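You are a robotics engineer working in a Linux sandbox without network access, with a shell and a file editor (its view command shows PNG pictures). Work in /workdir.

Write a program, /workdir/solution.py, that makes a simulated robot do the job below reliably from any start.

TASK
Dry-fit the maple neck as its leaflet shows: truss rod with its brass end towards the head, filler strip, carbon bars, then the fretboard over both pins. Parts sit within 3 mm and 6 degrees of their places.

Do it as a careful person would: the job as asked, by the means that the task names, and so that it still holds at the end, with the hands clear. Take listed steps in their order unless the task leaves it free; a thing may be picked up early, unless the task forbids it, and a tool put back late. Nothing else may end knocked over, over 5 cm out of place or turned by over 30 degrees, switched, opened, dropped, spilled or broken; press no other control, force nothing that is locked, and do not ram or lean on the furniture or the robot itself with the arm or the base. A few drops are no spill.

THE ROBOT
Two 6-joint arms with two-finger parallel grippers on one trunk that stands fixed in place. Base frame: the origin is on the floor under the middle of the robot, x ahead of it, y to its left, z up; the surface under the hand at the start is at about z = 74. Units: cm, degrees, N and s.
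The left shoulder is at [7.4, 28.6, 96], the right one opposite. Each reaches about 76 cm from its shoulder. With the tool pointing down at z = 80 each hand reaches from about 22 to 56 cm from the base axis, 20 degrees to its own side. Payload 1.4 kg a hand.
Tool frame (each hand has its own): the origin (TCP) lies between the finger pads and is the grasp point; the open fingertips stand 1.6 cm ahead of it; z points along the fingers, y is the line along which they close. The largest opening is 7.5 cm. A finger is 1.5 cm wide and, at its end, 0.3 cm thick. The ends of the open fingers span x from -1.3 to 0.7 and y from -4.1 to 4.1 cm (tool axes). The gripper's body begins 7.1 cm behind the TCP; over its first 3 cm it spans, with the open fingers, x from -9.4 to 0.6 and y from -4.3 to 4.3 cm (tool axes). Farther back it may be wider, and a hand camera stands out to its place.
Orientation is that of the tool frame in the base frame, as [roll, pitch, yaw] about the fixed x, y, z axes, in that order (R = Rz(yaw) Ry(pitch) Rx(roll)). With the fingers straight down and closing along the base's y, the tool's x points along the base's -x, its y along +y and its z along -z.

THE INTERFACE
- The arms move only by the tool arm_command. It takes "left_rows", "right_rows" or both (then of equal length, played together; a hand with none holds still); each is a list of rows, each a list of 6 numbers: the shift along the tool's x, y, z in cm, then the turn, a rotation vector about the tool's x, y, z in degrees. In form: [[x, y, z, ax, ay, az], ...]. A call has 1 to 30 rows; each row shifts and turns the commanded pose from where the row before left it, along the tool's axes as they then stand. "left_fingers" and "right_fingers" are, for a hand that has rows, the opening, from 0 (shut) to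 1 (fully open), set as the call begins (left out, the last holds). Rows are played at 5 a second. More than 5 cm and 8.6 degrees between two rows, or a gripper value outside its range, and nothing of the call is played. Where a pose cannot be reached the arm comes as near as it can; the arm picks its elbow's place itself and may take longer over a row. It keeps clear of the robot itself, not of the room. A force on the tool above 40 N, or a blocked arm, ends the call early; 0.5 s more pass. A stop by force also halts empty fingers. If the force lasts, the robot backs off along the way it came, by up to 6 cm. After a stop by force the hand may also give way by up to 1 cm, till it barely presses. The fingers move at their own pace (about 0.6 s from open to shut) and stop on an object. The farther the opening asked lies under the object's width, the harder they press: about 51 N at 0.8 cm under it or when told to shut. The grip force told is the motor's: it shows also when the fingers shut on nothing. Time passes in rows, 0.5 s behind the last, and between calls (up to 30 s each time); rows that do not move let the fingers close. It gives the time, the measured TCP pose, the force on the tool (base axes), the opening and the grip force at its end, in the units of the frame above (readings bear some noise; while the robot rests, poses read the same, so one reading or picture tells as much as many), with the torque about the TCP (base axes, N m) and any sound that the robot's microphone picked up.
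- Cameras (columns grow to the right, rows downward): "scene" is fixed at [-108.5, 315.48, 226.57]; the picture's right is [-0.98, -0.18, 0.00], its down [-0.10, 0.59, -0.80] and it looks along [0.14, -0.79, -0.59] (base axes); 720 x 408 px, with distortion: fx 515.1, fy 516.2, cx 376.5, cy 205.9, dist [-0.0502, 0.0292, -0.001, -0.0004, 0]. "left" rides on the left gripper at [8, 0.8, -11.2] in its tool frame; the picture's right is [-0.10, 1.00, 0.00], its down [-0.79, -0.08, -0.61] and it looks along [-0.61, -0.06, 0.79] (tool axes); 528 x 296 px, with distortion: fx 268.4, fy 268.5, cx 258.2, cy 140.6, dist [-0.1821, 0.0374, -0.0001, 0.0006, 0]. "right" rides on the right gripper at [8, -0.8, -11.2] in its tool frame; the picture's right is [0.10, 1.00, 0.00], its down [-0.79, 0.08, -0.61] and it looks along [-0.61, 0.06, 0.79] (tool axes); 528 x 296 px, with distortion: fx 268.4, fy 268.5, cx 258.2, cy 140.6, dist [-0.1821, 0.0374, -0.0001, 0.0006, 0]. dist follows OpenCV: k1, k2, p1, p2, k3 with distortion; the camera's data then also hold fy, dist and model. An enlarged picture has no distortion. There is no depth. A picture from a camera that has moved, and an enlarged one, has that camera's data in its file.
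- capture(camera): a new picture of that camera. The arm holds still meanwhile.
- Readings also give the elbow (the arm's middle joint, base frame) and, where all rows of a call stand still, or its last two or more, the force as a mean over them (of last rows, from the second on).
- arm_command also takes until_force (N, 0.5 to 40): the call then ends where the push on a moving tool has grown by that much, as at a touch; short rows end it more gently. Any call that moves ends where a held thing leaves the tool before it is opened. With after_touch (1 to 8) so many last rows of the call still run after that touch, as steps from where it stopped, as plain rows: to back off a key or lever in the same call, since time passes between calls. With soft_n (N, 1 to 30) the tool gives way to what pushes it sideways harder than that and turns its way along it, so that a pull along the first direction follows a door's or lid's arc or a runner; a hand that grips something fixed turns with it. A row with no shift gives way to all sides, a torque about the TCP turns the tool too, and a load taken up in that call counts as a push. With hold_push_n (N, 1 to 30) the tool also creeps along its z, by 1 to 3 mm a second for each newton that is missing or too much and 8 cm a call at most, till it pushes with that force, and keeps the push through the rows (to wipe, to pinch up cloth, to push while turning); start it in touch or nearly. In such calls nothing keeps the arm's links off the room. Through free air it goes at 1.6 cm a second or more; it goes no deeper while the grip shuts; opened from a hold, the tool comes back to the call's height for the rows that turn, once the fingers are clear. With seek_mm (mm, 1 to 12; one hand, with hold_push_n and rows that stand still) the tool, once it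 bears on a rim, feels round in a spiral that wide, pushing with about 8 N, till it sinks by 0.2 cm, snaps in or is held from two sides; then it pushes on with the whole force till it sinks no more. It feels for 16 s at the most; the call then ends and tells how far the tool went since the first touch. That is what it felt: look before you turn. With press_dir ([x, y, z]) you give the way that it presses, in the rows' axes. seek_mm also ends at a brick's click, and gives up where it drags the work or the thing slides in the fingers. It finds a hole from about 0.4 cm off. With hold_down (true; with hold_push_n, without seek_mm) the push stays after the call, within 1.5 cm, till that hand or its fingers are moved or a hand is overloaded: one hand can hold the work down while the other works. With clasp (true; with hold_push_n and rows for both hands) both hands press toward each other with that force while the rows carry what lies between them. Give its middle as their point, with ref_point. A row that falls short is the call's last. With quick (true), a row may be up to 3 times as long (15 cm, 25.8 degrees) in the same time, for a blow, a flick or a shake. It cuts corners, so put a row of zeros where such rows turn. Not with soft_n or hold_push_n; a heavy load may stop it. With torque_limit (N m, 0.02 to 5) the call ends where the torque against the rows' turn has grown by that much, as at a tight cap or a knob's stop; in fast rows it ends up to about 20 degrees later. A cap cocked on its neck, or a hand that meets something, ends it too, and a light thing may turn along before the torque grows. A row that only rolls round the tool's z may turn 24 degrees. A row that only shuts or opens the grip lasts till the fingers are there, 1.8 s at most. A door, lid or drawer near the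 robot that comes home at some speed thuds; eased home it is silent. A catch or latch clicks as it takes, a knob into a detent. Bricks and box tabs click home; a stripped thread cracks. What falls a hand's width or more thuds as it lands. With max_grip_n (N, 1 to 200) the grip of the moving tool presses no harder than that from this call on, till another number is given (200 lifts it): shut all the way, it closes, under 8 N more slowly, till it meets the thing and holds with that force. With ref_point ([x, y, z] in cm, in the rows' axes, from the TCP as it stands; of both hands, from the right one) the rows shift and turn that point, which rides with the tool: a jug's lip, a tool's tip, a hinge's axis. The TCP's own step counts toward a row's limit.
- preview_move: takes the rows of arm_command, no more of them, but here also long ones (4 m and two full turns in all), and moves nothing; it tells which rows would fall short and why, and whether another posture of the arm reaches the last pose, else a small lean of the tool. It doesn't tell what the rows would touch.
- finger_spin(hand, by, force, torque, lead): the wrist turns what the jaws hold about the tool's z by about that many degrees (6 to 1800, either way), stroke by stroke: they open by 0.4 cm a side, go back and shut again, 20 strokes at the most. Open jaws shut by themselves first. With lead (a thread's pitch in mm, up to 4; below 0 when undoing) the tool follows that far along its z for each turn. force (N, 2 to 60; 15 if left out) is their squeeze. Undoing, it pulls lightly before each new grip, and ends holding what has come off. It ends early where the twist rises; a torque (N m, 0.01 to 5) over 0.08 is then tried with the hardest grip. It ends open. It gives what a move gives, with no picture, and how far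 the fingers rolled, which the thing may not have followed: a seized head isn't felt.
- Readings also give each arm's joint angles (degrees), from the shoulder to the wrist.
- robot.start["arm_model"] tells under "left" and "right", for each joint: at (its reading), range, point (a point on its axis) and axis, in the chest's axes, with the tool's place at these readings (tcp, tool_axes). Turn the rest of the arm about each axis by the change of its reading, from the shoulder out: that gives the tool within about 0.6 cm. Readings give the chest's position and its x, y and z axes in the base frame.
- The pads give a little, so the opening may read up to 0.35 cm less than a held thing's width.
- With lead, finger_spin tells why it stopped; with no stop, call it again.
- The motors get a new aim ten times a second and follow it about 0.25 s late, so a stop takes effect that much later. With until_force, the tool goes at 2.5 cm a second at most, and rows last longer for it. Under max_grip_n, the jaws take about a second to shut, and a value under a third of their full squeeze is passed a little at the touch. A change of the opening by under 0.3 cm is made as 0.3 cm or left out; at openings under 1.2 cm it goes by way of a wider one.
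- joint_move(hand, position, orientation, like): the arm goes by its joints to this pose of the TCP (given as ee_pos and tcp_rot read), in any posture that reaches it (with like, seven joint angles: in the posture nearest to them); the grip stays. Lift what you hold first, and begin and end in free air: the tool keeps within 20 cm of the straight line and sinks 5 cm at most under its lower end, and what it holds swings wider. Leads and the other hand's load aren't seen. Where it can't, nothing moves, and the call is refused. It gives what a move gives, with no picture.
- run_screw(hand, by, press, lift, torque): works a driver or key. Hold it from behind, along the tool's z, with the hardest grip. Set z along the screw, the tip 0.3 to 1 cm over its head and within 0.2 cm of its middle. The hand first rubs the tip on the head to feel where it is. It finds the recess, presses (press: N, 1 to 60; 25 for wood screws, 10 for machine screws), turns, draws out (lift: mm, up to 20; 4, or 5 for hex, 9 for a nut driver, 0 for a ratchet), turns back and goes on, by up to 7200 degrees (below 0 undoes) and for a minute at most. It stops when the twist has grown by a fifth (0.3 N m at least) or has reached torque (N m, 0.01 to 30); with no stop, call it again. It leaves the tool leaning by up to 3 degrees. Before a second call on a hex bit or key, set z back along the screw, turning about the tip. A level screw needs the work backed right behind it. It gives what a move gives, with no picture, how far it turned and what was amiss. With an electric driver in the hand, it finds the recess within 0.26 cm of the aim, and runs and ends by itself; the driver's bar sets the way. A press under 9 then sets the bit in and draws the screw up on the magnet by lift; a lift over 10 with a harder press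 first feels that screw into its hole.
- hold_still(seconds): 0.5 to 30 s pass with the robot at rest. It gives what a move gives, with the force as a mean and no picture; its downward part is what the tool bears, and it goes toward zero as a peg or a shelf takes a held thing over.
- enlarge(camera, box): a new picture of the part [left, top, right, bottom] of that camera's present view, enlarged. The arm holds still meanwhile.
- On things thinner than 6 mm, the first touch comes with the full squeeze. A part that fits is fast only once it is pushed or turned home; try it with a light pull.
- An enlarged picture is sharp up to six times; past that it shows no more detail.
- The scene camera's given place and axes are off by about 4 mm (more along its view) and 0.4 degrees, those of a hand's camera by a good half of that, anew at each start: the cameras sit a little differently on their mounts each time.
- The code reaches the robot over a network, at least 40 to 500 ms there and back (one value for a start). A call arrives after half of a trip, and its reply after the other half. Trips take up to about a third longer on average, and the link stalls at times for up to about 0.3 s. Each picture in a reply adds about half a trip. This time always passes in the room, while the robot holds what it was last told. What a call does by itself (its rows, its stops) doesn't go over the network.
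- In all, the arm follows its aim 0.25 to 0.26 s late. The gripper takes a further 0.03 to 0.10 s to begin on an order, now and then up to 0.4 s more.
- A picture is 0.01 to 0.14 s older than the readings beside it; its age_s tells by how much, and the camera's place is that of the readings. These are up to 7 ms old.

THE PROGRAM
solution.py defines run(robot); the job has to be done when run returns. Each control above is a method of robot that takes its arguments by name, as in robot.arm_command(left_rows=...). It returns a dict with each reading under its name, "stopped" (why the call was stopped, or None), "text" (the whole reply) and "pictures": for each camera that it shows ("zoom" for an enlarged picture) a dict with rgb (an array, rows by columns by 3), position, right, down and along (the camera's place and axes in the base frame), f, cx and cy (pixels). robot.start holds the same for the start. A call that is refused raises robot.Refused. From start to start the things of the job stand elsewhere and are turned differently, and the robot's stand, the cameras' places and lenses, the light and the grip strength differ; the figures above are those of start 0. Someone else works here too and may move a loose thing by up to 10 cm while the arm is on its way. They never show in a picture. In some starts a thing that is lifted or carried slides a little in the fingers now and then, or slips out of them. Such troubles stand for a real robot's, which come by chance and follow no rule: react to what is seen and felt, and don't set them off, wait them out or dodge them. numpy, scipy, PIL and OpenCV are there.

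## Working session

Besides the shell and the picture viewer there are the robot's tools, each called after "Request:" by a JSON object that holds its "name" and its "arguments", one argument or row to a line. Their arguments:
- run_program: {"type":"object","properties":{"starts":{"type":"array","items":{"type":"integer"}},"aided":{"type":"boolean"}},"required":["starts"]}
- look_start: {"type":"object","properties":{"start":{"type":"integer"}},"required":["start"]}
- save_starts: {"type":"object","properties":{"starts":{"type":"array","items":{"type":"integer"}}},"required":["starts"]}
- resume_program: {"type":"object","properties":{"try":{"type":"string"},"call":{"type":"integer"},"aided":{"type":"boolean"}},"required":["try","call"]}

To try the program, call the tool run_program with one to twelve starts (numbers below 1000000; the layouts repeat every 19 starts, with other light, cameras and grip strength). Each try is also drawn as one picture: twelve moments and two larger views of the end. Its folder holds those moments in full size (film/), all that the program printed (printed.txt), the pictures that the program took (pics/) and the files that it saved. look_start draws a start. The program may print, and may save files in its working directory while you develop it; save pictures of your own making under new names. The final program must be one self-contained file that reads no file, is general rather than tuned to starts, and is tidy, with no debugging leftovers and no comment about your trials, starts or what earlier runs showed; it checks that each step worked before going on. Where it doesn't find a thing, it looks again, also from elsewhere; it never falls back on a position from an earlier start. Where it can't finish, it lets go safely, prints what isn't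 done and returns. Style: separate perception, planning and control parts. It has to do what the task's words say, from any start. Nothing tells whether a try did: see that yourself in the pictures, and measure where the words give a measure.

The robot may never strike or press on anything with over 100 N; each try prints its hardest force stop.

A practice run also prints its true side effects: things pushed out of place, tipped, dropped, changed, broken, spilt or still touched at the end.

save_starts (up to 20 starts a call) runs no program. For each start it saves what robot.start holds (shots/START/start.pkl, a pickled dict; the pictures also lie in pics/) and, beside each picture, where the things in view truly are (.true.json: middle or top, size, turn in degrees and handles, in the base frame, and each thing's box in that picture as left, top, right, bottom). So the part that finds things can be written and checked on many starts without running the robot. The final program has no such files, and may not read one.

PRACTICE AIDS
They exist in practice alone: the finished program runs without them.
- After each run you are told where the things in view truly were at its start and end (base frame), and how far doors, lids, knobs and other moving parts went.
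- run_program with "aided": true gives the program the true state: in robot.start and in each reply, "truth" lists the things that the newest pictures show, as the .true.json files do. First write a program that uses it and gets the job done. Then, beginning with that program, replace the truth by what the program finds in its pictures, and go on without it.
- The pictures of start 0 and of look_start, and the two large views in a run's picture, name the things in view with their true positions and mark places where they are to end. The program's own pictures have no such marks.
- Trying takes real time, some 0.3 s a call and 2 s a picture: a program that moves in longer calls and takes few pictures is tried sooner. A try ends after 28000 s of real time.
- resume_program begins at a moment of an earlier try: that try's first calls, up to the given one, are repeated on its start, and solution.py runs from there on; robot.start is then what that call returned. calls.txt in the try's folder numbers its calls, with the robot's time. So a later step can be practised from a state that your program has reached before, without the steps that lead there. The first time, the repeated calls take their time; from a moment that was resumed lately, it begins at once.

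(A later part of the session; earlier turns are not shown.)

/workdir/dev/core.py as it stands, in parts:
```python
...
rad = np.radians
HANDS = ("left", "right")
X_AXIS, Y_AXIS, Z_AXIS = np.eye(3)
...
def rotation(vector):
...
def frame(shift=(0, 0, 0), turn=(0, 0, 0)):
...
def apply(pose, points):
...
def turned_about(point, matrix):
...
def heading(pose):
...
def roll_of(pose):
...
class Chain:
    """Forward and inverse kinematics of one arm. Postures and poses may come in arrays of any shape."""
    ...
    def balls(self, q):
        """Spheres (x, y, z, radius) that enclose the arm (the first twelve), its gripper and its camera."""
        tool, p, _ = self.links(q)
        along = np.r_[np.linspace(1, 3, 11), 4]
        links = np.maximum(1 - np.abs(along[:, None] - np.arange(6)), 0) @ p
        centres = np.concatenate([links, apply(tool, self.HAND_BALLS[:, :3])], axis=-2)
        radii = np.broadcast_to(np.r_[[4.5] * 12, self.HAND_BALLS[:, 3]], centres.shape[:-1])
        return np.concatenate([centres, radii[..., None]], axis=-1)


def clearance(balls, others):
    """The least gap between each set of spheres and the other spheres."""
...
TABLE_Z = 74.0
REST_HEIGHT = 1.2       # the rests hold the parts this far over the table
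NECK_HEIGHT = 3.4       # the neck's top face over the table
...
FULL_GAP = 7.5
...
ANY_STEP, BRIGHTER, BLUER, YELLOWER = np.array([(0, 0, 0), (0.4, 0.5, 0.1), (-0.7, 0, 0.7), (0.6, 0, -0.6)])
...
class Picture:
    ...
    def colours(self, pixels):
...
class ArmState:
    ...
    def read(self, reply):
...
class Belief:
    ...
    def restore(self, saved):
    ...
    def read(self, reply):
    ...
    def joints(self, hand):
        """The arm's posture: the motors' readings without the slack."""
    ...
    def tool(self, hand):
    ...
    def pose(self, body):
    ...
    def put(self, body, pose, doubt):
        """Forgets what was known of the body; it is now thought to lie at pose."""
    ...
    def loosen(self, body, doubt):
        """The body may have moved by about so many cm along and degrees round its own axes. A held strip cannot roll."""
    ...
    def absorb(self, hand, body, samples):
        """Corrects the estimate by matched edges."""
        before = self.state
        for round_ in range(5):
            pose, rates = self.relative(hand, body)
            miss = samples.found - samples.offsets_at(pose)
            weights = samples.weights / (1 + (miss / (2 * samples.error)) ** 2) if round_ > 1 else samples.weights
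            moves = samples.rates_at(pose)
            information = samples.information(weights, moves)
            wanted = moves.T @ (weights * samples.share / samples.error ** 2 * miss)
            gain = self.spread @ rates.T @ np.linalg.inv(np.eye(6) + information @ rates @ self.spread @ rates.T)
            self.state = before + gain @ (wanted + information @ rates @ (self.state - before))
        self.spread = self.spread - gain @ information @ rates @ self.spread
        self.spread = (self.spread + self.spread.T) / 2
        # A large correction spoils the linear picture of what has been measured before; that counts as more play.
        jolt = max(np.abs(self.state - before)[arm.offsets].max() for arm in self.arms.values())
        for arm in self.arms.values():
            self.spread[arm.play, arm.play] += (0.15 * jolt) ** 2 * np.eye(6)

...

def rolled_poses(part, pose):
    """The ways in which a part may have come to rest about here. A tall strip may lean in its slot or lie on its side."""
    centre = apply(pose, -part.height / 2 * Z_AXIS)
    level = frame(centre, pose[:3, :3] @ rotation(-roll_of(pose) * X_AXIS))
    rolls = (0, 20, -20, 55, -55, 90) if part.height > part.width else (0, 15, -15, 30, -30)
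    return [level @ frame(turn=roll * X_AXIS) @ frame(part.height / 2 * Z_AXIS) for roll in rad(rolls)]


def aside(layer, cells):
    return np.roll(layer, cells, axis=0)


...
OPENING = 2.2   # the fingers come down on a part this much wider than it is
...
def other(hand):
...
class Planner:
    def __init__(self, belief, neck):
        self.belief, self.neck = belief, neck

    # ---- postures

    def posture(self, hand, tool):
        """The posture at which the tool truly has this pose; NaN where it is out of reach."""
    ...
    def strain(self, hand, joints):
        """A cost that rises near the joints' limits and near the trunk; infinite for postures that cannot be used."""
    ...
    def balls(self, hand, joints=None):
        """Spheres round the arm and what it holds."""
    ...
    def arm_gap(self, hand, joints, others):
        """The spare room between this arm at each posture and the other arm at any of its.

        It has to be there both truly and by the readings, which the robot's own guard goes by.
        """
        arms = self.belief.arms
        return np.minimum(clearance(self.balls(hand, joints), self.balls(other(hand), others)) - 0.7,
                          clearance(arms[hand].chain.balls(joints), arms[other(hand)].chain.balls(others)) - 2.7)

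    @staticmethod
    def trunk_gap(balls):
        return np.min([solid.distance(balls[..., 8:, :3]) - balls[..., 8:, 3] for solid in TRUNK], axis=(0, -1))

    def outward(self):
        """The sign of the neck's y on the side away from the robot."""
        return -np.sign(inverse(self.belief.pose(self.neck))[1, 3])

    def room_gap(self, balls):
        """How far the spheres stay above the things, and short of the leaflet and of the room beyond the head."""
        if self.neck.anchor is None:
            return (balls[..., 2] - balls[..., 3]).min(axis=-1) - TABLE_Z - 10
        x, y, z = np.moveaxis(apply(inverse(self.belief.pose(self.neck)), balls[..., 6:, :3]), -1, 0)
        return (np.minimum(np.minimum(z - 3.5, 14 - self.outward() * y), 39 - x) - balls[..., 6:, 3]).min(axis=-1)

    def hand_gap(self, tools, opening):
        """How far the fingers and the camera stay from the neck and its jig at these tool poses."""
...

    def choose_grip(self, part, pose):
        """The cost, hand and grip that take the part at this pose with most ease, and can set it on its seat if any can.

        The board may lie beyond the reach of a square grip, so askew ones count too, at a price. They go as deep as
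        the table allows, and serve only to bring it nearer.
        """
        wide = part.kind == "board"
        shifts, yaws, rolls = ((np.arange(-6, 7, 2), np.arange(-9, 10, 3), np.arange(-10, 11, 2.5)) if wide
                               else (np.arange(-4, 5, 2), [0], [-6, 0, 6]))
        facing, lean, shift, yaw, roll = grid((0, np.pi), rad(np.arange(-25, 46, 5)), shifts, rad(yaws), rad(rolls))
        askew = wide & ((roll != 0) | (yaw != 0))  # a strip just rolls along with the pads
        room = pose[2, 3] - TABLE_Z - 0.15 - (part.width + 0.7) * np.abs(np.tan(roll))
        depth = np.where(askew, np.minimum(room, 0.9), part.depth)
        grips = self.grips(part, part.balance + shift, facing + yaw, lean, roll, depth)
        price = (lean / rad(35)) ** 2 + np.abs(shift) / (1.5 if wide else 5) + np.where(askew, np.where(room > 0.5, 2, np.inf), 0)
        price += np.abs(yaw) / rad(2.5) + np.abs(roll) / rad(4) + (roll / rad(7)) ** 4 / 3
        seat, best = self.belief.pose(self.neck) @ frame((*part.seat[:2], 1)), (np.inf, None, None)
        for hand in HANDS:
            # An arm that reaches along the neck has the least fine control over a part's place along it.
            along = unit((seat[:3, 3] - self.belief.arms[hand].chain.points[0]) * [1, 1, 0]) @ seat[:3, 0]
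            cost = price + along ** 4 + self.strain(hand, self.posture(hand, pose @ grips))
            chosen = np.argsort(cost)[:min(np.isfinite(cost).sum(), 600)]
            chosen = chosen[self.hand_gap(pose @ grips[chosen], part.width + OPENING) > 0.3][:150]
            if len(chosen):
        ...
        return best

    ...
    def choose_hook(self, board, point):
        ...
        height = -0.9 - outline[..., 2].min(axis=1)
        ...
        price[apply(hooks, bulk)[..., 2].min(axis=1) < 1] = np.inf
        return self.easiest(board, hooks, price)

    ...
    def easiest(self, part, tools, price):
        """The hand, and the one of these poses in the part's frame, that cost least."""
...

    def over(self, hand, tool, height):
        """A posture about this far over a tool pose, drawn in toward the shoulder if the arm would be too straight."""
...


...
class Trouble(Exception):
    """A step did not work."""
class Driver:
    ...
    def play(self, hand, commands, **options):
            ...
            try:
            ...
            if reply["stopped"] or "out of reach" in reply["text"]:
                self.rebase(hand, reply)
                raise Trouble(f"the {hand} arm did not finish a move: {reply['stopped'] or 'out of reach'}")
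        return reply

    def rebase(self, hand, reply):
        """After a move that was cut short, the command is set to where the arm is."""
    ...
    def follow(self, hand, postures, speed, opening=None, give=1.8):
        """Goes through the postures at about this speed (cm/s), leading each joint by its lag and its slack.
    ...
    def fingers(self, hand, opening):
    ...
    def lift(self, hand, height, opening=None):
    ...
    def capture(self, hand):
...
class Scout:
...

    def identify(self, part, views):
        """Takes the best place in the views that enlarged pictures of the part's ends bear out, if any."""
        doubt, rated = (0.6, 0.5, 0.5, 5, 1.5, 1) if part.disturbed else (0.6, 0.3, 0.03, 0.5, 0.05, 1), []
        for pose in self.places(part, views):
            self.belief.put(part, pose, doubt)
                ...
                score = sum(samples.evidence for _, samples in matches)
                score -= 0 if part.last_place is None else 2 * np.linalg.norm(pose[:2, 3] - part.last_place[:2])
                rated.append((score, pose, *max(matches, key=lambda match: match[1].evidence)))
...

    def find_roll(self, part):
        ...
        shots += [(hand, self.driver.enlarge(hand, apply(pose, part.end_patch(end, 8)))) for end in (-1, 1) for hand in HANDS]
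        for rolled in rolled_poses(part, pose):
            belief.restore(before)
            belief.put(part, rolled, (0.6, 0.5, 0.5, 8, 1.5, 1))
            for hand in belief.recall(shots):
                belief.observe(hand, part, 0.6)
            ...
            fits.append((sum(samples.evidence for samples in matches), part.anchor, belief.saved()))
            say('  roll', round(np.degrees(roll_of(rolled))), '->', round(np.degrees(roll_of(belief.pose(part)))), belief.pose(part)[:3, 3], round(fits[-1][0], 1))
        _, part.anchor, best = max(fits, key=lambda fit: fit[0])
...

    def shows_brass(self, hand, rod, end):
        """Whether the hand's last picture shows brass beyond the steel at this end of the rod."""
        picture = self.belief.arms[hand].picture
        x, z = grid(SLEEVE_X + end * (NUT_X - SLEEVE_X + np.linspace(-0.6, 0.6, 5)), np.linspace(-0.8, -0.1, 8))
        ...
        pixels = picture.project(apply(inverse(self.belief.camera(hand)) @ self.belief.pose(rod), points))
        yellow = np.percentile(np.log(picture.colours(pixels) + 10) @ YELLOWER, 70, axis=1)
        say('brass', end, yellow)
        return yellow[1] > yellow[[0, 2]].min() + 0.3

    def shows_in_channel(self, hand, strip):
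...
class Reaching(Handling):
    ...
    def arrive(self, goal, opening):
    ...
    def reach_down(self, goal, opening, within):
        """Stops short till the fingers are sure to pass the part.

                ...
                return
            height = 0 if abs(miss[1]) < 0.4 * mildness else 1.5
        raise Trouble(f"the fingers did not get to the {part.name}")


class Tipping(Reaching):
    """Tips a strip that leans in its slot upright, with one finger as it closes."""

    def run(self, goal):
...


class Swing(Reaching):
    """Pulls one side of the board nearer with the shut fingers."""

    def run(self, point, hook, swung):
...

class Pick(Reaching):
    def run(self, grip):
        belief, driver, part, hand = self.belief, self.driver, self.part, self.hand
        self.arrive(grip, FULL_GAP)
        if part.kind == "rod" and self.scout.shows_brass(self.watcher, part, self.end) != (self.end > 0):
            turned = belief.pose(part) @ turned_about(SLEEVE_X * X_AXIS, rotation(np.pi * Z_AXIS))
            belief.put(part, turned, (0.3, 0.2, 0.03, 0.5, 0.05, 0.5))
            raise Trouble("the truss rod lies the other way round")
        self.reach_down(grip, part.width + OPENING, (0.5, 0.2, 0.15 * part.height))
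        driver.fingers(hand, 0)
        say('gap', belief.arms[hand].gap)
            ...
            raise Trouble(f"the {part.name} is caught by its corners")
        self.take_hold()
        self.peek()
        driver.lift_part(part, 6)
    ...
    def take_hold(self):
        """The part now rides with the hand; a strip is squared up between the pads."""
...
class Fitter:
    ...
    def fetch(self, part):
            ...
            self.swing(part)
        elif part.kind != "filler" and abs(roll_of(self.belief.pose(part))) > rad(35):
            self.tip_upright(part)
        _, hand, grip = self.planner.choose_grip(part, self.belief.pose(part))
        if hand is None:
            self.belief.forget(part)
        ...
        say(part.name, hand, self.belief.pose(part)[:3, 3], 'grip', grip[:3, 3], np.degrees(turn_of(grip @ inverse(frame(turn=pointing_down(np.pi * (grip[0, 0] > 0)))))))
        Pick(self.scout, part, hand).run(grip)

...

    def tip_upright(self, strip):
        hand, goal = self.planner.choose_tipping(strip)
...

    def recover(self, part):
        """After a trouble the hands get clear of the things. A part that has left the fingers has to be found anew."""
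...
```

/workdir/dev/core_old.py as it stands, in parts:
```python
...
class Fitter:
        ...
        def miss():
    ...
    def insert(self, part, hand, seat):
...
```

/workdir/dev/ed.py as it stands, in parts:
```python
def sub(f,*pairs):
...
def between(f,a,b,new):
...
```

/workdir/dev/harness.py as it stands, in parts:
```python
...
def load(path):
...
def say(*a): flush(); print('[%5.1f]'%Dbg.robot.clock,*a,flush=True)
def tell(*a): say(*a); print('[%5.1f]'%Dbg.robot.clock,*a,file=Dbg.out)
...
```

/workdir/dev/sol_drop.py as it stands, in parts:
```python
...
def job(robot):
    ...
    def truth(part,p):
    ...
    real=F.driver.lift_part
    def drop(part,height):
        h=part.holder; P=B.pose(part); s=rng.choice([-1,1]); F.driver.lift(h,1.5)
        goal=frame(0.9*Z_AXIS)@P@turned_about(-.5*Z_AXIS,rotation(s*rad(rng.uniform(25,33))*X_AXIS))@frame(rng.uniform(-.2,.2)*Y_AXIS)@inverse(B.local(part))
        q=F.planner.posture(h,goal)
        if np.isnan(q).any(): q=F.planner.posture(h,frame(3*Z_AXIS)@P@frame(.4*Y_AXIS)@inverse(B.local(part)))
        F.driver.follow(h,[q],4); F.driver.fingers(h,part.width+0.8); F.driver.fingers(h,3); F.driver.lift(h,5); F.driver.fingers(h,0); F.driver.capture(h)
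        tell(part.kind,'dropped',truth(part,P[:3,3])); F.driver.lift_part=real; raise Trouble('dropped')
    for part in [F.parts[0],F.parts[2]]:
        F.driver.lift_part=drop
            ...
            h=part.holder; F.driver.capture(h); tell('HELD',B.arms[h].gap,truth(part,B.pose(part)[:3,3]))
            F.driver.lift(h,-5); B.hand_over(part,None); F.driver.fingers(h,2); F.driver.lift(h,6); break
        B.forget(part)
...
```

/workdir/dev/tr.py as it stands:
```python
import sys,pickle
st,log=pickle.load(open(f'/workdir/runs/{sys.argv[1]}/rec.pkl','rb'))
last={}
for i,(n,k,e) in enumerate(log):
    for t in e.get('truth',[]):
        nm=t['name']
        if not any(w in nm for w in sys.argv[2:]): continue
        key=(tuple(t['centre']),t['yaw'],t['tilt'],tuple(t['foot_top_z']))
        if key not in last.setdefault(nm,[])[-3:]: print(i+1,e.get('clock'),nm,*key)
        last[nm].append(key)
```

```bash
cd /workdir; python3 - <<'EOF'
import pickle
st,log=pickle.load(open('runs/025_start37/rec.pkl','rb'))
seen=set()
for n,k,e in log:
    for t in e.get('truth',[]):
        if t['name'] not in seen and 'rest' in t['name']: seen.add(t['name']); print(t)
EOF
awk '/tipping right 51/{f=1} f' runs/025_start37/log.txt | cut -c1-190 | sed -n 1,32p; python3 dev/tr.py 025_start37 rod rest | sed -n 1,30p; tail -32 runs/025_start37/log.txt | cut -c1-200
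```

```text
{'name': 'strip rest', 'centre': [38.3, -10.1, 74.7], 'size': [25.4, 12.0, 1.5], 'yaw': -86.0, 'tilt': 0, 'foot_top_z': [74.0, 75.5]}
{'name': 'fretboard rest', 'centre': [65.9, -14.7, 74.6], 'size': [27.4, 6.6, 1.2], 'yaw': -87.0, 'tilt': 0, 'foot_top_z': [74.0, 75.2]}
[ 63.1] tipping right 51
   go l 73s #53 [28.5 27.5 96.9] dq [-47.2 -18.1  26.6   5.   -9.5 -30.9] eq [ 0.1 -0.1 -0.1 -0.3  0.1 -0. ] e [ 0.14 -0.01  0.03] F [1.1, -1.4, 0.3] gap 7.49
   go r 78s #54 [ 40.1 -11.8  82.8] dq [ 28.2  16.3  18.1 -43.1  12.8 -69.6] eq [-0.1  0.3 -0.5  0.6  0.1 -0. ] e [ 0.06 -0.05 -0.01] F [0.8, 0.4, 1.8] gap 7.45
   go l 81s #55 [32.  12.6 87.7] dq [ 27.7   0.8  22.5 -49.3   0.7  -2.6] eq [-0.1  0.5 -0.1  0.4  0.1 -0.1] e [-0.06  0.13 -0.21] F [0.6, 0.5, 2.1] gap 7.49
   pic 34 l z1.0 neck 112/0.98
   pic 35 r z1.0 neck 162/1.00
   pic 36 l z1.0
   pic 37 r z1.0
   pic 38 l z2.2
   pic 39 r z3.3
   pic 40 l z3.9 rod 56/0.75 rod 57/0.75 |rod [ 0.16  0.62 -0.03] [-2.6  -0.89 -0.05] |rod [-0.04 -0.33  0.03] [2.72 0.14 0.1 ] |rod [ 0.   -0.19 -0.  ] [ 1.45 -0.04 -0.08] |rod [-0.   -0.16
[ 81.1]   roll 0 -> 2 [40.6  -9.7  76.33] 30.5
[ 81.1]   roll 20 -> 32 [40.16 -9.58 76.27] 22.7
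[ 81.1]   roll -20 -> -45 [40.25 -9.7  75.55] 10.7
[ 81.1]   roll 55 -> 51 [40.09 -9.59 76.19] 58.0
[ 81.1]   roll -55 -> -65 [40.95 -9.68 75.87] 40.1
[ 81.1]   roll 90 -> 98 [40.28 -9.66 75.17] 27.8
   pic 41 r z1.0
[ 81.1]   est [40.5 -9.6 75.9] 51 true ([39.3, -10.7, 75.8], -87.0, 55)
   pic 42 l z1.0 neck 117/0.97 rod 69/0.90/0.90
   pic 43 r z1.0 neck 163/1.00 rod 82/0.94
   pic 44 l z2.2 neck 71/1.00 rod 98/0.98/1.00 |rod [ 0.01 -0.14  0.02] [ 0.56 -0.04  0.03]
[ 81.1] see [3, 2, 3]
   go r 88s #67 [ 40.3 -11.9  78.4] dq [ -0.2   5.4   4.  -10.2  -0.5  -0.3] eq [-0.2  0.1 -0.4  0.2 -0.2 -0.2] e [ 0.15 -0.01  0.03] F [0.9, 0.0, 1.3] gap 4.45
   pic 45 r z2.2 rod 94/0.99
[ 88.1] grasp miss [-0.09  0.25  1.57]
   go r 90s #69 [ 40.1 -12.   77.1] dq [ 0.2  2.2  0.9 -3.   0.2  0.2] eq [ 0.2 -0.3  0.3 -0.4  0.8 -0.1] e [ 0.09 -0.    0.24] F [1.5, 0.5, 1.6] gap 4.45
   pic 46 r z2.1 rod 99/0.38
[ 90.5] T the truss rod is no longer where it was
   go r 95s #72 [ 40.2 -12.   82.7] dq [-0.  -8.6 -3.6 12.  -0.   0. ] eq [ 0.   0.6 -0.2  0.1  0.   0.3] e [-0.04 -0.01 -0.28] F [0.1, -0.4, -1.5] gap 5.66
   go l 98s #73 [ 20.6   7.9 100.7] dq [ 24.2 -11.2 -22.1  39.4   8.2  23. ] eq [ 0.3 -0.2  0.4 -0.4  0.2  0.3] e [-0.07 -0.06 -0.08] F [0.8, -0.7, -1.3] gap 7.49
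   pic 47 l z1.0 neck 119/0.97
1 2.3 truss rod (39.9, -10.4, 75.7) -86.0 0 (75.2, 76.1)
1 2.3 strip rest (38.3, -10.1, 74.7) -86.0 0 (74.0, 75.5)
1 2.3 fretboard rest (65.9, -14.7, 74.6) -87.0 0 (74.0, 75.2)
29 41.0 truss rod (39.7, -10.4, 75.7) -86.0 1 (75.2, 76.2)
31 43.0 truss rod (39.7, -10.4, 76.9) -86.0 1 (76.3, 77.5)
31 43.0 strip rest (38.1, -10.2, 74.7) -86.0 0 (74.0, 75.5)
32 47.9 truss rod (39.4, -10.7, 76.1) -86.0 28 (75.2, 77.0)
32 47.9 strip rest (38.2, -10.2, 74.7) -86.0 0 (74.0, 75.5)
33 49.4 truss rod (39.3, -10.7, 75.8) -87.0 55 (74.9, 76.7)
69 90.5 truss rod (39.0, -10.7, 75.7) -89.0 131 (75.0, 76.3)
71 92.4 truss rod (39.0, -10.7, 75.7) -89.0 130 (75.0, 76.3)
119 147.1 truss rod (38.1, -10.7, 75.7) -91.0 135 (75.0, 76.3)
119 147.1 strip rest (37.4, -10.1, 74.7) -87.0 0 (74.0, 75.5)
153 181.2 truss rod (37.4, -10.7, 75.7) -91.0 149 (75.1, 76.3)
153 181.2 strip rest (36.7, -10.1, 74.7) -87.0 0 (74.0, 75.5)
154 182.7 truss rod (37.5, -10.7, 75.7) -91.0 136 (75.0, 76.3)
[191.5]   roll 55 -> 65 [38.2  -9.31 76.  ] 25.0
[191.5]   roll -55 -> -41 [38.96 -9.18 76.29] 45.5
[191.5]   roll 90 -> 103 [38.26 -9.59 75.28] 25.0
   pic 115 r z1.0
[191.5]   est [38.7 -9.3 75.9] -39 true ([37.5, -10.7, 75.7], -91.0, 136)
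   pic 116 l z4.7 rod 100/0.88/0.87
   pic 117 r z3.5 rod 57/1.00/1.00
[191.5] ends [set(), {3}]
[191.5] T the truss rod does not stand upright
[191.5] tipping right -40
   go r 205s #169 [ 36.8 -11.5  84.5] dq [   9.     2.5   -8.     0.6   -8.9 -170.7] eq [ 0.1  0.4 -0.6  0.7 -0.3 -0. ] e [-0.14  0.12  0.05] F [-3.5, -1.7, 0.4] gap 7.49
   TEXT ['left hand out of reach, approached as far as the arm can: row 4 (row 4: the arm would meet the other arm; short by 0.6 cm and 0.0 degrees)']
   go l 207s #170 [ 24.2  -4.4 104. ] dq [-37.8  -7.8  61.3 -55.3  -9.8 -20.7] eq [ 30.1   6.4 -49.2  44.8   7.9  16.4] e [-10.04 -15.83  17.62] F [-0.1, -1.1, -0.7] gap 7.49
[206.8] T the left arm did not finish a move: out of reach
   TEXT ['left hand out of reach, approached as far as the arm can: row 4 (row 4: the arm would meet the other arm; short by 0.4 cm and 2.0 degrees)']
   go l 210s #172 [ 25.3  -2.  101. ] dq [-8.2  4.3  4.5  7.  -1.7 20.2] eq [ 3.5 -2.5 -1.7 -4.1  0.6 -9.2] e [-0.29 -2.32  2.51] F [-0.5, 0.6, -1.6] gap 7.49
[209.7] T the left arm did not finish a move: out of reach
   TEXT ['left hand out of reach, approached as far as the arm can: row 1 (row 1: the arm would meet the other arm; short by 0.4 cm and 1.0 degrees)']
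   go l 212s #174 [ 25.4  -1.9 101. ] dq [-3.5  2.5  1.7  4.1 -0.6  9.2] eq [ 3.2 -2.5 -1.7 -4.   0.6 -8.4] e [-0.18 -2.24  2.5 ] F [0.8, -0.9, -0.2] gap 7.49
[211.6] T the left arm did not finish a move: out of reach
   TEXT ['left hand out of reach, approached as far as the arm can: row 1 (row 1: the arm would meet the other arm; short by 0.4 cm and 1.0 degrees)']
   go l 214s #176 [ 25.5  -1.9 100.9] dq [-3.2  2.5  1.7  4.  -0.6  8.4] eq [ 3.  -2.4 -1.7 -4.   0.6 -7.7] e [-0.09 -2.22  2.44] F [0.4, -0.6, 0.3] gap 7.49
[213.7] T the left arm did not finish a move: out of reach
   TEXT ['left hand out of reach, approached as far as the arm can: row 2 (row 2: the arm would meet the other arm; short by 1.2 cm and 5.0 degrees)']
   go l 216s #178 [ 25.6  -1.7 100.9] dq [-3.   2.4  1.7  4.  -0.6  7.7] eq [ 2.5 -2.4 -1.5 -3.9  0.5 -7. ] e [ 0.08 -2.02  2.33] F [-1.1, 0.0, -1.0] gap 7.49
[215.9] T the left arm did not finish a move: out of reach
   TEXT ['left hand out of reach, approached as far as the arm can: row 2 (row 2: the arm would meet the other arm; short by 1.1 cm and 4.0 degrees)']
   go l 218s #180 [ 25.7  -1.4 100.6] dq [-2.5  2.4  1.5  3.9 -0.5  7. ] eq [ 2.  -2.2 -1.4 -3.5  0.4 -6.1] e [ 0.2  -1.76  2.13] F [-1.7, 2.3, -1.2] gap 7.49
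[218.1] T the left arm did not finish a move: out of reach
   TEXT ['left hand out of reach, approached as far as the arm can: row 1 (row 1: the arm would meet the other arm; short by 0.4 cm and 1.0 degrees)']
   go l 220s #182 [ 25.8  -1.2 100.5] dq [-2.   2.2  1.4  3.5 -0.4  6.1] eq [ 1.8 -2.1 -1.3 -3.1  0.5 -5.1] e [ 0.2  -1.57  2.  ] F [0.3, -0.2, 0.1] gap 7.49
[220.1] T the left arm did not finish a move: out of reach
```

```bash
cd /workdir; cat > /tmp/g.py <<'EOF'
import sys,pickle; sys.path.insert(0,'/workdir/dev')
from core import *
np.set_printoptions(suppress=True,precision=1,linewidth=170)
st,log=pickle.load(open('runs/025_start37/rec.pkl','rb'))
C={h:Chain(st,h) for h in HANDS}
for i in range(167,184):
    if i>=len(log): break
    n,k,e=log[i]
    if 'left_joint angles' not in e: continue
    q={h:rad(e[h+'_joint angles'])[Chain.MOVING] for h in HANDS}
    a,b=C['left'].balls(q['left']),C['right'].balls(q['right'])
    d=np.linalg.norm(a[:,None,:3]-b[None,:,:3],axis=2)-a[:,None,3]-b[None,:,3]
    ia,ib=np.unravel_index(d.argmin(),d.shape)
    print(i+1,n,np.degrees(q['left']),np.degrees(q['right']),round(d.min(),1),ia,ib,a[ia],b[ib])
EOF
python3 /tmp/g.py; grep -n "brass" runs/025_start42/log.txt; grep -B14 -m1 "brass" runs/025_start42/log.txt | cut -c1-150 | head -5;  awk '/dropped/{f=1} f' runs/025_start42/log.txt | grep -B4 -m1 brass | cut -c1-150
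```

```text
168 arm_command [ 72.9  13.4  67.2  73.1 103.1  20.6] [ 26.5  52.2  65.7  85.7  68.6 -54.3] 6.8 13 5 [ 16.4  -8.3 117.8   5. ] [ 26.4 -19.8 112.2   4.5]
169 arm_command [ 72.9  13.4  67.1  73.1 103.1  20.6] [ 27.   52.3  65.5  85.6  68.1 -62.7] 6.7 13 5 [ 16.4  -8.3 117.9   5. ] [ 26.4 -19.6 112.2   4.5]
170 arm_command [ 65.   12.   79.2  62.6 101.1  16.4] [ 27.   52.3  65.5  85.6  68.1 -62.7] 4.0 13 5 [ 21.4  -7.1 113.4   5. ] [ 26.4 -19.6 112.2   4.5]
171 arm_command [60.2 13.8 82.  65.4 99.8 27.4] [ 27.   52.4  65.5  85.6  68.1 -62.7] 3.9 13 6 [ 24.5  -5.6 110.6   5. ] [ 30.8 -17.4 110.9   4.5]
172 joint_move [ 60.3  13.8  82.   65.5 100.   27.4] [ 27.   52.4  65.5  85.6  68.1 -62.7] 3.9 13 6 [ 24.4  -5.6 110.6   5. ] [ 30.8 -17.4 110.9   4.5]
173 arm_command [ 60.   13.9  82.   65.5 100.   28.2] [ 27.   52.4  65.5  85.6  68.1 -62.7] 3.9 13 6 [ 24.6  -5.5 110.5   5. ] [ 30.8 -17.4 110.9   4.5]
174 joint_move [ 60.   13.8  82.   65.6 100.   28.2] [ 27.   52.4  65.5  85.6  68.1 -62.7] 3.9 13 6 [ 24.6  -5.5 110.6   5. ] [ 30.8 -17.4 110.9   4.5]
175 arm_command [59.8 13.9 82.  65.6 99.9 29. ] [ 27.   52.3  65.5  85.6  68.1 -62.7] 3.9 13 6 [ 24.8  -5.5 110.6   5. ] [ 30.7 -17.4 110.9   4.5]
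176 joint_move [ 59.8  13.9  82.   65.6 100.   28.9] [ 27.   52.4  65.5  85.6  68.1 -62.7] 3.9 13 6 [ 24.8  -5.4 110.5   5. ] [ 30.8 -17.4 110.9   4.5]
177 arm_command [59.3 13.9 82.2 65.7 99.8 29.6] [ 27.   52.4  65.5  85.6  68.1 -62.7] 3.9 13 6 [ 25.1  -5.3 110.4   5. ] [ 30.8 -17.4 110.9   4.5]
178 joint_move [59.3 13.9 82.2 65.7 99.9 29.6] [ 27.   52.4  65.5  85.6  68.1 -62.7] 3.9 13 6 [ 25.1  -5.2 110.4   5. ] [ 30.8 -17.4 110.9   4.5]
179 arm_command [58.8 14.1 82.4 66.1 99.8 30.5] [ 27.   52.4  65.5  85.6  68.1 -62.7] 4.0 13 6 [ 25.4  -5.  110.2   5. ] [ 30.8 -17.4 110.9   4.5]
180 joint_move [58.8 14.1 82.3 66.1 99.8 30.5] [ 27.   52.4  65.5  85.6  68.1 -62.7] 4.0 13 6 [ 25.4  -5.  110.2   5. ] [ 30.8 -17.4 110.9   4.5]
181 arm_command [58.5 14.3 82.4 66.5 99.7 31.6] [ 27.   52.4  65.5  85.6  68.1 -62.7] 4.0 13 6 [ 25.6  -4.9 110.    5. ] [ 30.8 -17.4 110.9   4.5]
182 joint_move [58.6 14.2 82.4 66.5 99.9 31.5] [ 27.1  52.4  65.5  85.6  68.1 -62.7] 4.0 13 6 [ 25.5  -4.9 110.1   5. ] [ 30.7 -17.4 110.9   4.5]
29:[ 29.4] brass 1 [0.02 0.82 0.04]
92:[ 76.9] brass 1 [0.71 0.78 0.54]
116:[ 82.6] brass -1 [0.65 0.8  0.75]
[ 16.4] candidates [(26.9, array([39. , -3.4, 76.2]))]
   pic 10 l z3.7 rod 135/0.99/1.00
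   pic 11 r z3.2 rod 127/0.99/1.00
   pic 12 l z3.4 rod 187/0.97/0.92
   pic 13 r z4.0 rod 111/0.99/0.97 |rod [-0.01 -0.01 -0.19] [0.24 0.16 0.1 ]
   pic 42 r z1.0 neck 33/0.92 rod 106/0.99/0.97 |rod [-0.01  0.05  0.14] [-0.48 -0.01 -0.  ]
   pic 43 l z1.0 neck 238/0.97 rod 72/0.99 |rod [-0.01 -0.05 -0.03] [ 0.5   0.   -0.03]
   pic 44 r z3.7 rod 112/0.95/0.87
[ 76.9] see [3, 2, 3]
[ 76.9] brass 1 [0.71 0.78 0.54]
```

```bash
cd /workdir; awk '/bar dropped/{f=1} f' runs/025_start31/log.txt | grep -v "^   go" | cut -c1-130 | sed -n 1,30p;  awk '/bar dropped/{f=1} f' runs/025_start42/log.txt | grep -v "^   go" | cut -c1-200 | sed -n 1,10p; grep -h "roll\|est" runs/025_start33/log.txt | sed -n 1,14p
```

```text
[271.9] bar dropped ([29.8, -17.3, 75.7], -92.0, 36)
[271.9] T dropped
   pic 151 l z1.0 neck 158/1.00
   pic 152 r z1.0 neck 163/0.97 bar 96/0.70 bar 64/0.78 bar 43/0.73 bar 57/0.84/0.48 bar 40/0.97 bar 40/0.99 bar 53/0.77
[283.6] candidates [(8.2, array([ 28.8, -16.9,  76.2])), (5.4, array([ 35. , -18.4,  76.2])), (-13.0, array([ 37.5, -12. ,  76.2])
   pic 153 l z1.0
   pic 154 r z1.0
   pic 155 l z4.0
   pic 156 r z3.7
   pic 157 l z3.3
   pic 158 r z2.8 bar 126/0.78 bar 127/0.77/0.01 |bar [-0.36  3.29  0.5 ] [-8.12 -0.94 -0.12] |bar [0.71 2.9  1.21] [-8.07  1.23  
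[283.6]   roll 0 -> -21 [ 29.45 -17.78  75.88] 24.0
[283.6]   roll 20 -> 22 [ 29.71 -17.09  76.49] -9.2
[283.6]   roll -20 -> -57 [ 29.73 -17.04  75.9 ] 51.2
[283.6]   roll 55 -> 68 [ 28.86 -17.07  75.73] 27.2
[283.6]   roll -55 -> -64 [ 29.66 -17.04  75.9 ] 46.0
[283.6]   roll 90 -> 109 [ 28.79 -17.    75.47] 42.3
   pic 159 r z1.0
[283.6]   est [ 29.3 -17.   75.6] -57 true ([29.8, -17.3, 75.7], -92.0, 36)
   pic 160 l z4.7 bar 133/0.73/0.88 |bar [-0.06  0.36  0.83] [-2.51 -0.1  -0.11]
   pic 161 r z4.3 bar 84/0.82 |bar [-0.    0.03  0.15] [-0.47 -0.04  0.01]
   pic 162 l z3.4 bar 92/0.75
   pic 163 r z4.2 bar 84/0.66
[283.6] ends [{3}, {0}]
   pic 164 l z1.0
   pic 165 r z1.0
   pic 166 l z4.8
   pic 167 r z4.5
   pic 168 l z3.4
   pic 169 r z3.2 bar 113/0.97 bar 113/0.98 |bar [-0.24 -1.07 -0.75] [ 2.9  -0.36  0.1 ] |bar [ 0.11 -0.08 -0.09] [0.16 0.49 0.26]
[144.9] bar dropped ([37.5, -5.2, 75.7], -40.0, 50)
[144.9] T dropped
   pic 78 l z1.0 neck 175/0.96
   pic 79 r z1.0 neck 355/0.97 bar 96/0.98 bar 104/0.72 bar 85/0.67/0.30 bar 63/0.71 bar 84/0.85/0.40
[153.0] candidates [(14.1, array([41. , -1.8, 76.2])), (4.0, array([36.7, -5.4, 76.2])), (-19.0, array([48.5, -2.8, 76.2])), (-52.6, array([ 56.8, -24.6,  76.2])), (-21.3, array([35.5, 14.4, 78.4]))]
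   pic 80 l z1.0
   pic 81 r z1.0
   pic 82 l z4.1
   pic 83 r z3.7
   pic 84 l z3.5
[ 55.1]   roll 0 -> -5 [31.46 -8.14 76.56] 31.9
[ 55.1]   roll 20 -> 27 [31.56 -8.18 75.84] 61.7
[ 55.1]   roll -20 -> -20 [32.03 -8.25 76.2 ] 30.0
[ 55.1]   roll 55 -> 36 [31.62 -8.18 75.92] 51.4
[ 55.1]   roll -55 -> -56 [31.53 -8.27 75.55] 35.3
[ 55.1]   roll 90 -> 113 [31.16 -8.12 75.92] 45.5
[ 55.1]   est [31.8 -8.2 75.4] 27 true ([32.0, -7.7, 75.6], -97.0, 106)
[ 71.1]   roll 0 -> 12 [31.47 -8.36 76.2 ] 44.0
[ 71.1]   roll 20 -> 13 [31.33 -8.15 76.43] 42.8
[ 71.1]   roll -20 -> 0 [31.4  -7.97 76.91] 22.1
[ 71.1]   roll 55 -> 35 [30.98 -8.12 76.26] 34.0
[ 71.1]   roll -55 -> -65 [31.86 -8.39 75.88] 56.0
[ 71.1]   roll 90 -> 79 [30.89 -8.22 75.65] 70.6
[ 71.1]   est [31.4 -8.3 75.6] 79 true ([32.0, -7.7, 75.6], -97.0, 106)
```

```bash
cd /workdir/dev; cat > /tmp/e2.py <<'EOF'
from ed import *
between('c5_find.py','def rolled_poses(','def aside(','''def resting_poses(part, pose):
    """The ways in which a fallen part may have come to rest about here. A strip may lean in its slot, or lie on its side."""
    centre, level = apply(pose, -part.height / 2 * Z_AXIS), rotation(heading(pose) * Z_AXIS)
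    floors = [NECK_HEIGHT] if centre[2] > TABLE_Z + NECK_HEIGHT - 0.6 else [REST_HEIGHT, 0]
    rolls = {"board": (0, 15, -15), "filler": (0, 30, -30)}.get(part.kind, (0, 32, -32, 58, -58, 90))
    for floor, roll in itertools.product(floors, rad(rolls)):
        height = TABLE_Z + floor + (part.height * np.cos(roll) + part.width * abs(np.sin(roll))) / 2
        yield frame((*centre[:2], height), level @ rotation(roll * X_AXIS)) @ frame(part.height / 2 * Z_AXIS)


''')
between('c6_plan.py','        return self.easiest(board, hooks, price)','    def over(','''        costs = np.array([price + self.strain(hand, self.posture(hand, self.belief.pose(board) @ hooks)) for hand in HANDS])
        hand, index = np.unravel_index(costs.argmin(), costs.shape)
        return (HANDS[hand], hooks[index]) if np.isfinite(costs.min()) else (None, None)

''')
sub('c6_plan.py',
'''    def choose_grip(self, part, pose):
''','''    @staticmethod
    def righting(part, pose):
        """How a strip that leans far over is to turn about its lowest edge, in its own frame, as the pads close on it."""
        roll = roll_of(pose)
        edge = np.array([0, -np.sign(roll) * part.width / 2, -part.height])
        return turned_about(edge, rotation((np.clip(roll, -rad(25), rad(25)) - roll) * X_AXIS))

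    def choose_grip(self, part, pose):
''',
'''        self.belief, self.neck = belief, neck
''','''        self.belief, self.neck = belief, neck
        self.guard_gap = 2.7  # the robot stops an arm whose spheres come about this near the other's
''',
'''        arms = self.belief.arms
        return np.minimum(clearance(self.balls(hand, joints), self.balls(other(hand), others)) - 0.7,
                          clearance(arms[hand].chain.balls(joints), arms[other(hand)].chain.balls(others)) - 2.7)
''','''        read, others_read = self.belief.arms[hand].chain.balls(joints), self.belief.arms[other(hand)].chain.balls(others)
        read[..., :9, 3] += 1.4  # the arms' links count as thicker there
        others_read[..., :9, 3] += 1.4
        return np.minimum(clearance(self.balls(hand, joints), self.balls(other(hand), others)) - 0.7,
                          clearance(read, others_read) - self.guard_gap)
''')
sub('c7_control.py',
'''                self.rebase(hand, reply)
                raise Trouble(f"the {hand} arm did not''','''                self.planner.guard_gap += 0.8 * ("meet the other arm" in reply["text"])
                self.rebase(hand, reply)
                raise Trouble(f"the {hand} arm did not''')
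sub('c8_survey.py',
'''        doubt, rated = (0.6, 0.5, 0.5, 5, 1.5, 1) if part.disturbed else (0.6, 0.3, 0.03, 0.5, 0.05, 1), []
''','''        doubt, rated = self.doubt(part), []
''',
'''    def identify(self, part, views):
''','''    @staticmethod
    def doubt(part):
        """How far a part may be from a place at which it is thought to lie."""
        if part.disturbed:
            return 0.6, 0.5, 0.08 + 0.1 * part.width, 5, 0.3 + 0.3 * part.width, 1
        return 0.6, 0.3, 0.03, 0.5, 0.05, 1

    def identify(self, part, views):
''',
'else 2 * np.linalg.norm','else 3 * np.linalg.norm',
'''        for rolled in rolled_poses(part, pose):
            belief.restore(before)
            belief.put(part, rolled, (0.6, 0.5, 0.5, 8, 1.5, 1))
''','''        for resting in resting_poses(part, pose):
            belief.restore(before)
            belief.put(part, resting, self.doubt(part))
''',
'roll_of(rolled)','roll_of(resting)',
'''        """Whether the hand's last picture shows brass beyond the steel at this end of the rod."""
''','''        """Whether the hand's last picture shows brass beyond the steel at this end of the rod; None if wood is in the way."""
''',
'''        yellow = np.percentile(np.log(picture.colours(pixels) + 10) @ YELLOWER, 70, axis=1)
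        say('brass', end, yellow)
        return yellow[1] > yellow[[0, 2]].min() + 0.3
''','''        left, middle, right = np.percentile(np.log(picture.colours(pixels) + 10) @ YELLOWER, 70, axis=1)
        table = np.percentile(np.log(picture.rgb[::4, ::4] + 10) @ YELLOWER, 30)
        say('brass', end, np.array([left, middle, right, table]))
        return True if middle > min(left, right) + 0.3 else False if middle < table + 0.25 else None
''')
between('c9_job.py','class Tipping(','class Swing(','')
between('c9_job.py','    def tip_upright(','    def recover(','')
sub('c9_job.py',
'''            height = 0 if abs(miss[1]) < 0.4 * mildness else 1.5
''','''            height = 0 if abs(miss[1]) < 2 * mildness * within[1] else 1.5
''',
'''    def run(self, grip):
        belief, driver, part, hand = self.belief, self.driver, self.part, self.hand
        self.arrive(grip, FULL_GAP)
        if part.kind == "rod" and self.scout.shows_brass(self.watcher, part, self.end) != (self.end > 0):
''','''    def run(self, grip, righting):
        belief, driver, part, hand = self.belief, self.driver, self.part, self.hand
        self.arrive(righting @ grip, FULL_GAP)
        if part.kind == "rod" and self.scout.shows_brass(self.watcher, part, self.end) == (self.end < 0):
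''',
'''        self.reach_down(grip, part.width + OPENING, (0.5, 0.2, 0.15 * part.height))
''','''        leaning = abs(roll_of(righting))
        self.reach_down(righting @ grip, part.width + OPENING + leaning, (0.5, 0.2 - 0.1 * leaning, 0.15 * part.height))
''',
'''        self.take_hold()
''','''        part.anchor = part.anchor @ righting
        belief.loosen(part, (0, 0, 0.3 * leaning, 0, 0, 0))
        self.take_hold()
''',
'''        elif part.kind != "filler" and abs(roll_of(self.belief.pose(part))) > rad(35):
            self.tip_upright(part)
        _, hand, grip = self.planner.choose_grip(part, self.belief.pose(part))
''','''        pose = self.belief.pose(part)
        righting = self.planner.righting(part, pose)
        _, hand, grip = self.planner.choose_grip(part, pose @ righting)
''',
'Pick(self.scout, part, hand).run(grip)','Pick(self.scout, part, hand).run(grip, righting)',
'''        leaning = abs(roll_of(righting))
''','''        if abs(roll_of(belief.pose(part))) > rad(78):
            raise Trouble(f"the {part.name} lies on its side")
        leaning = abs(roll_of(righting))
''')
EOF
PYTHONPATH=.:$PYTHONPATH python3 /tmp/e2.py && python3 build.py && python3 -c "import core" && python3 - <<'EOF'
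s=open('sol_drop.py').read()
i=s.index("    def drop("); j=s.index("    for part in [F.parts[0]")
s=s[:i]+'''    def drop(part,height):
        h=part.holder; P=B.pose(part); s=rng.choice([-1,1]); y=s*P[:3,1]; T=B.tool(h); d=rng.uniform(.25,.45)
        def go(v): F.driver.follow(h,[B.joints(h)+F.planner.posture(h,frame(v)@T)-F.planner.posture(h,B.tool(h))],3)
        go(-d*y+.1*Z_AXIS); F.driver.fingers(h,2.4); go((-d+1.2-part.width/2+.62)*y+.1*Z_AXIS); F.driver.lift(h,5); F.driver.fingers(h,0); F.driver.capture(h)
        tell(part.kind,'dropped',truth(part,P[:3,3])); F.driver.lift_part=real; raise Trouble('dropped')
'''+s[j:]
s=s.replace('range(6)','range(5)').replace("F.driver.lift(h,-5); B.hand_over","F.driver.lift(h,-4.5); B.hand_over")
open('sol_drop.py','w').write(s)
EOF
cp sol_drop.py ../solution.py; mkdir -p /tmp/c026; cp core.py /tmp/c026/
```

```text
(no output)
```

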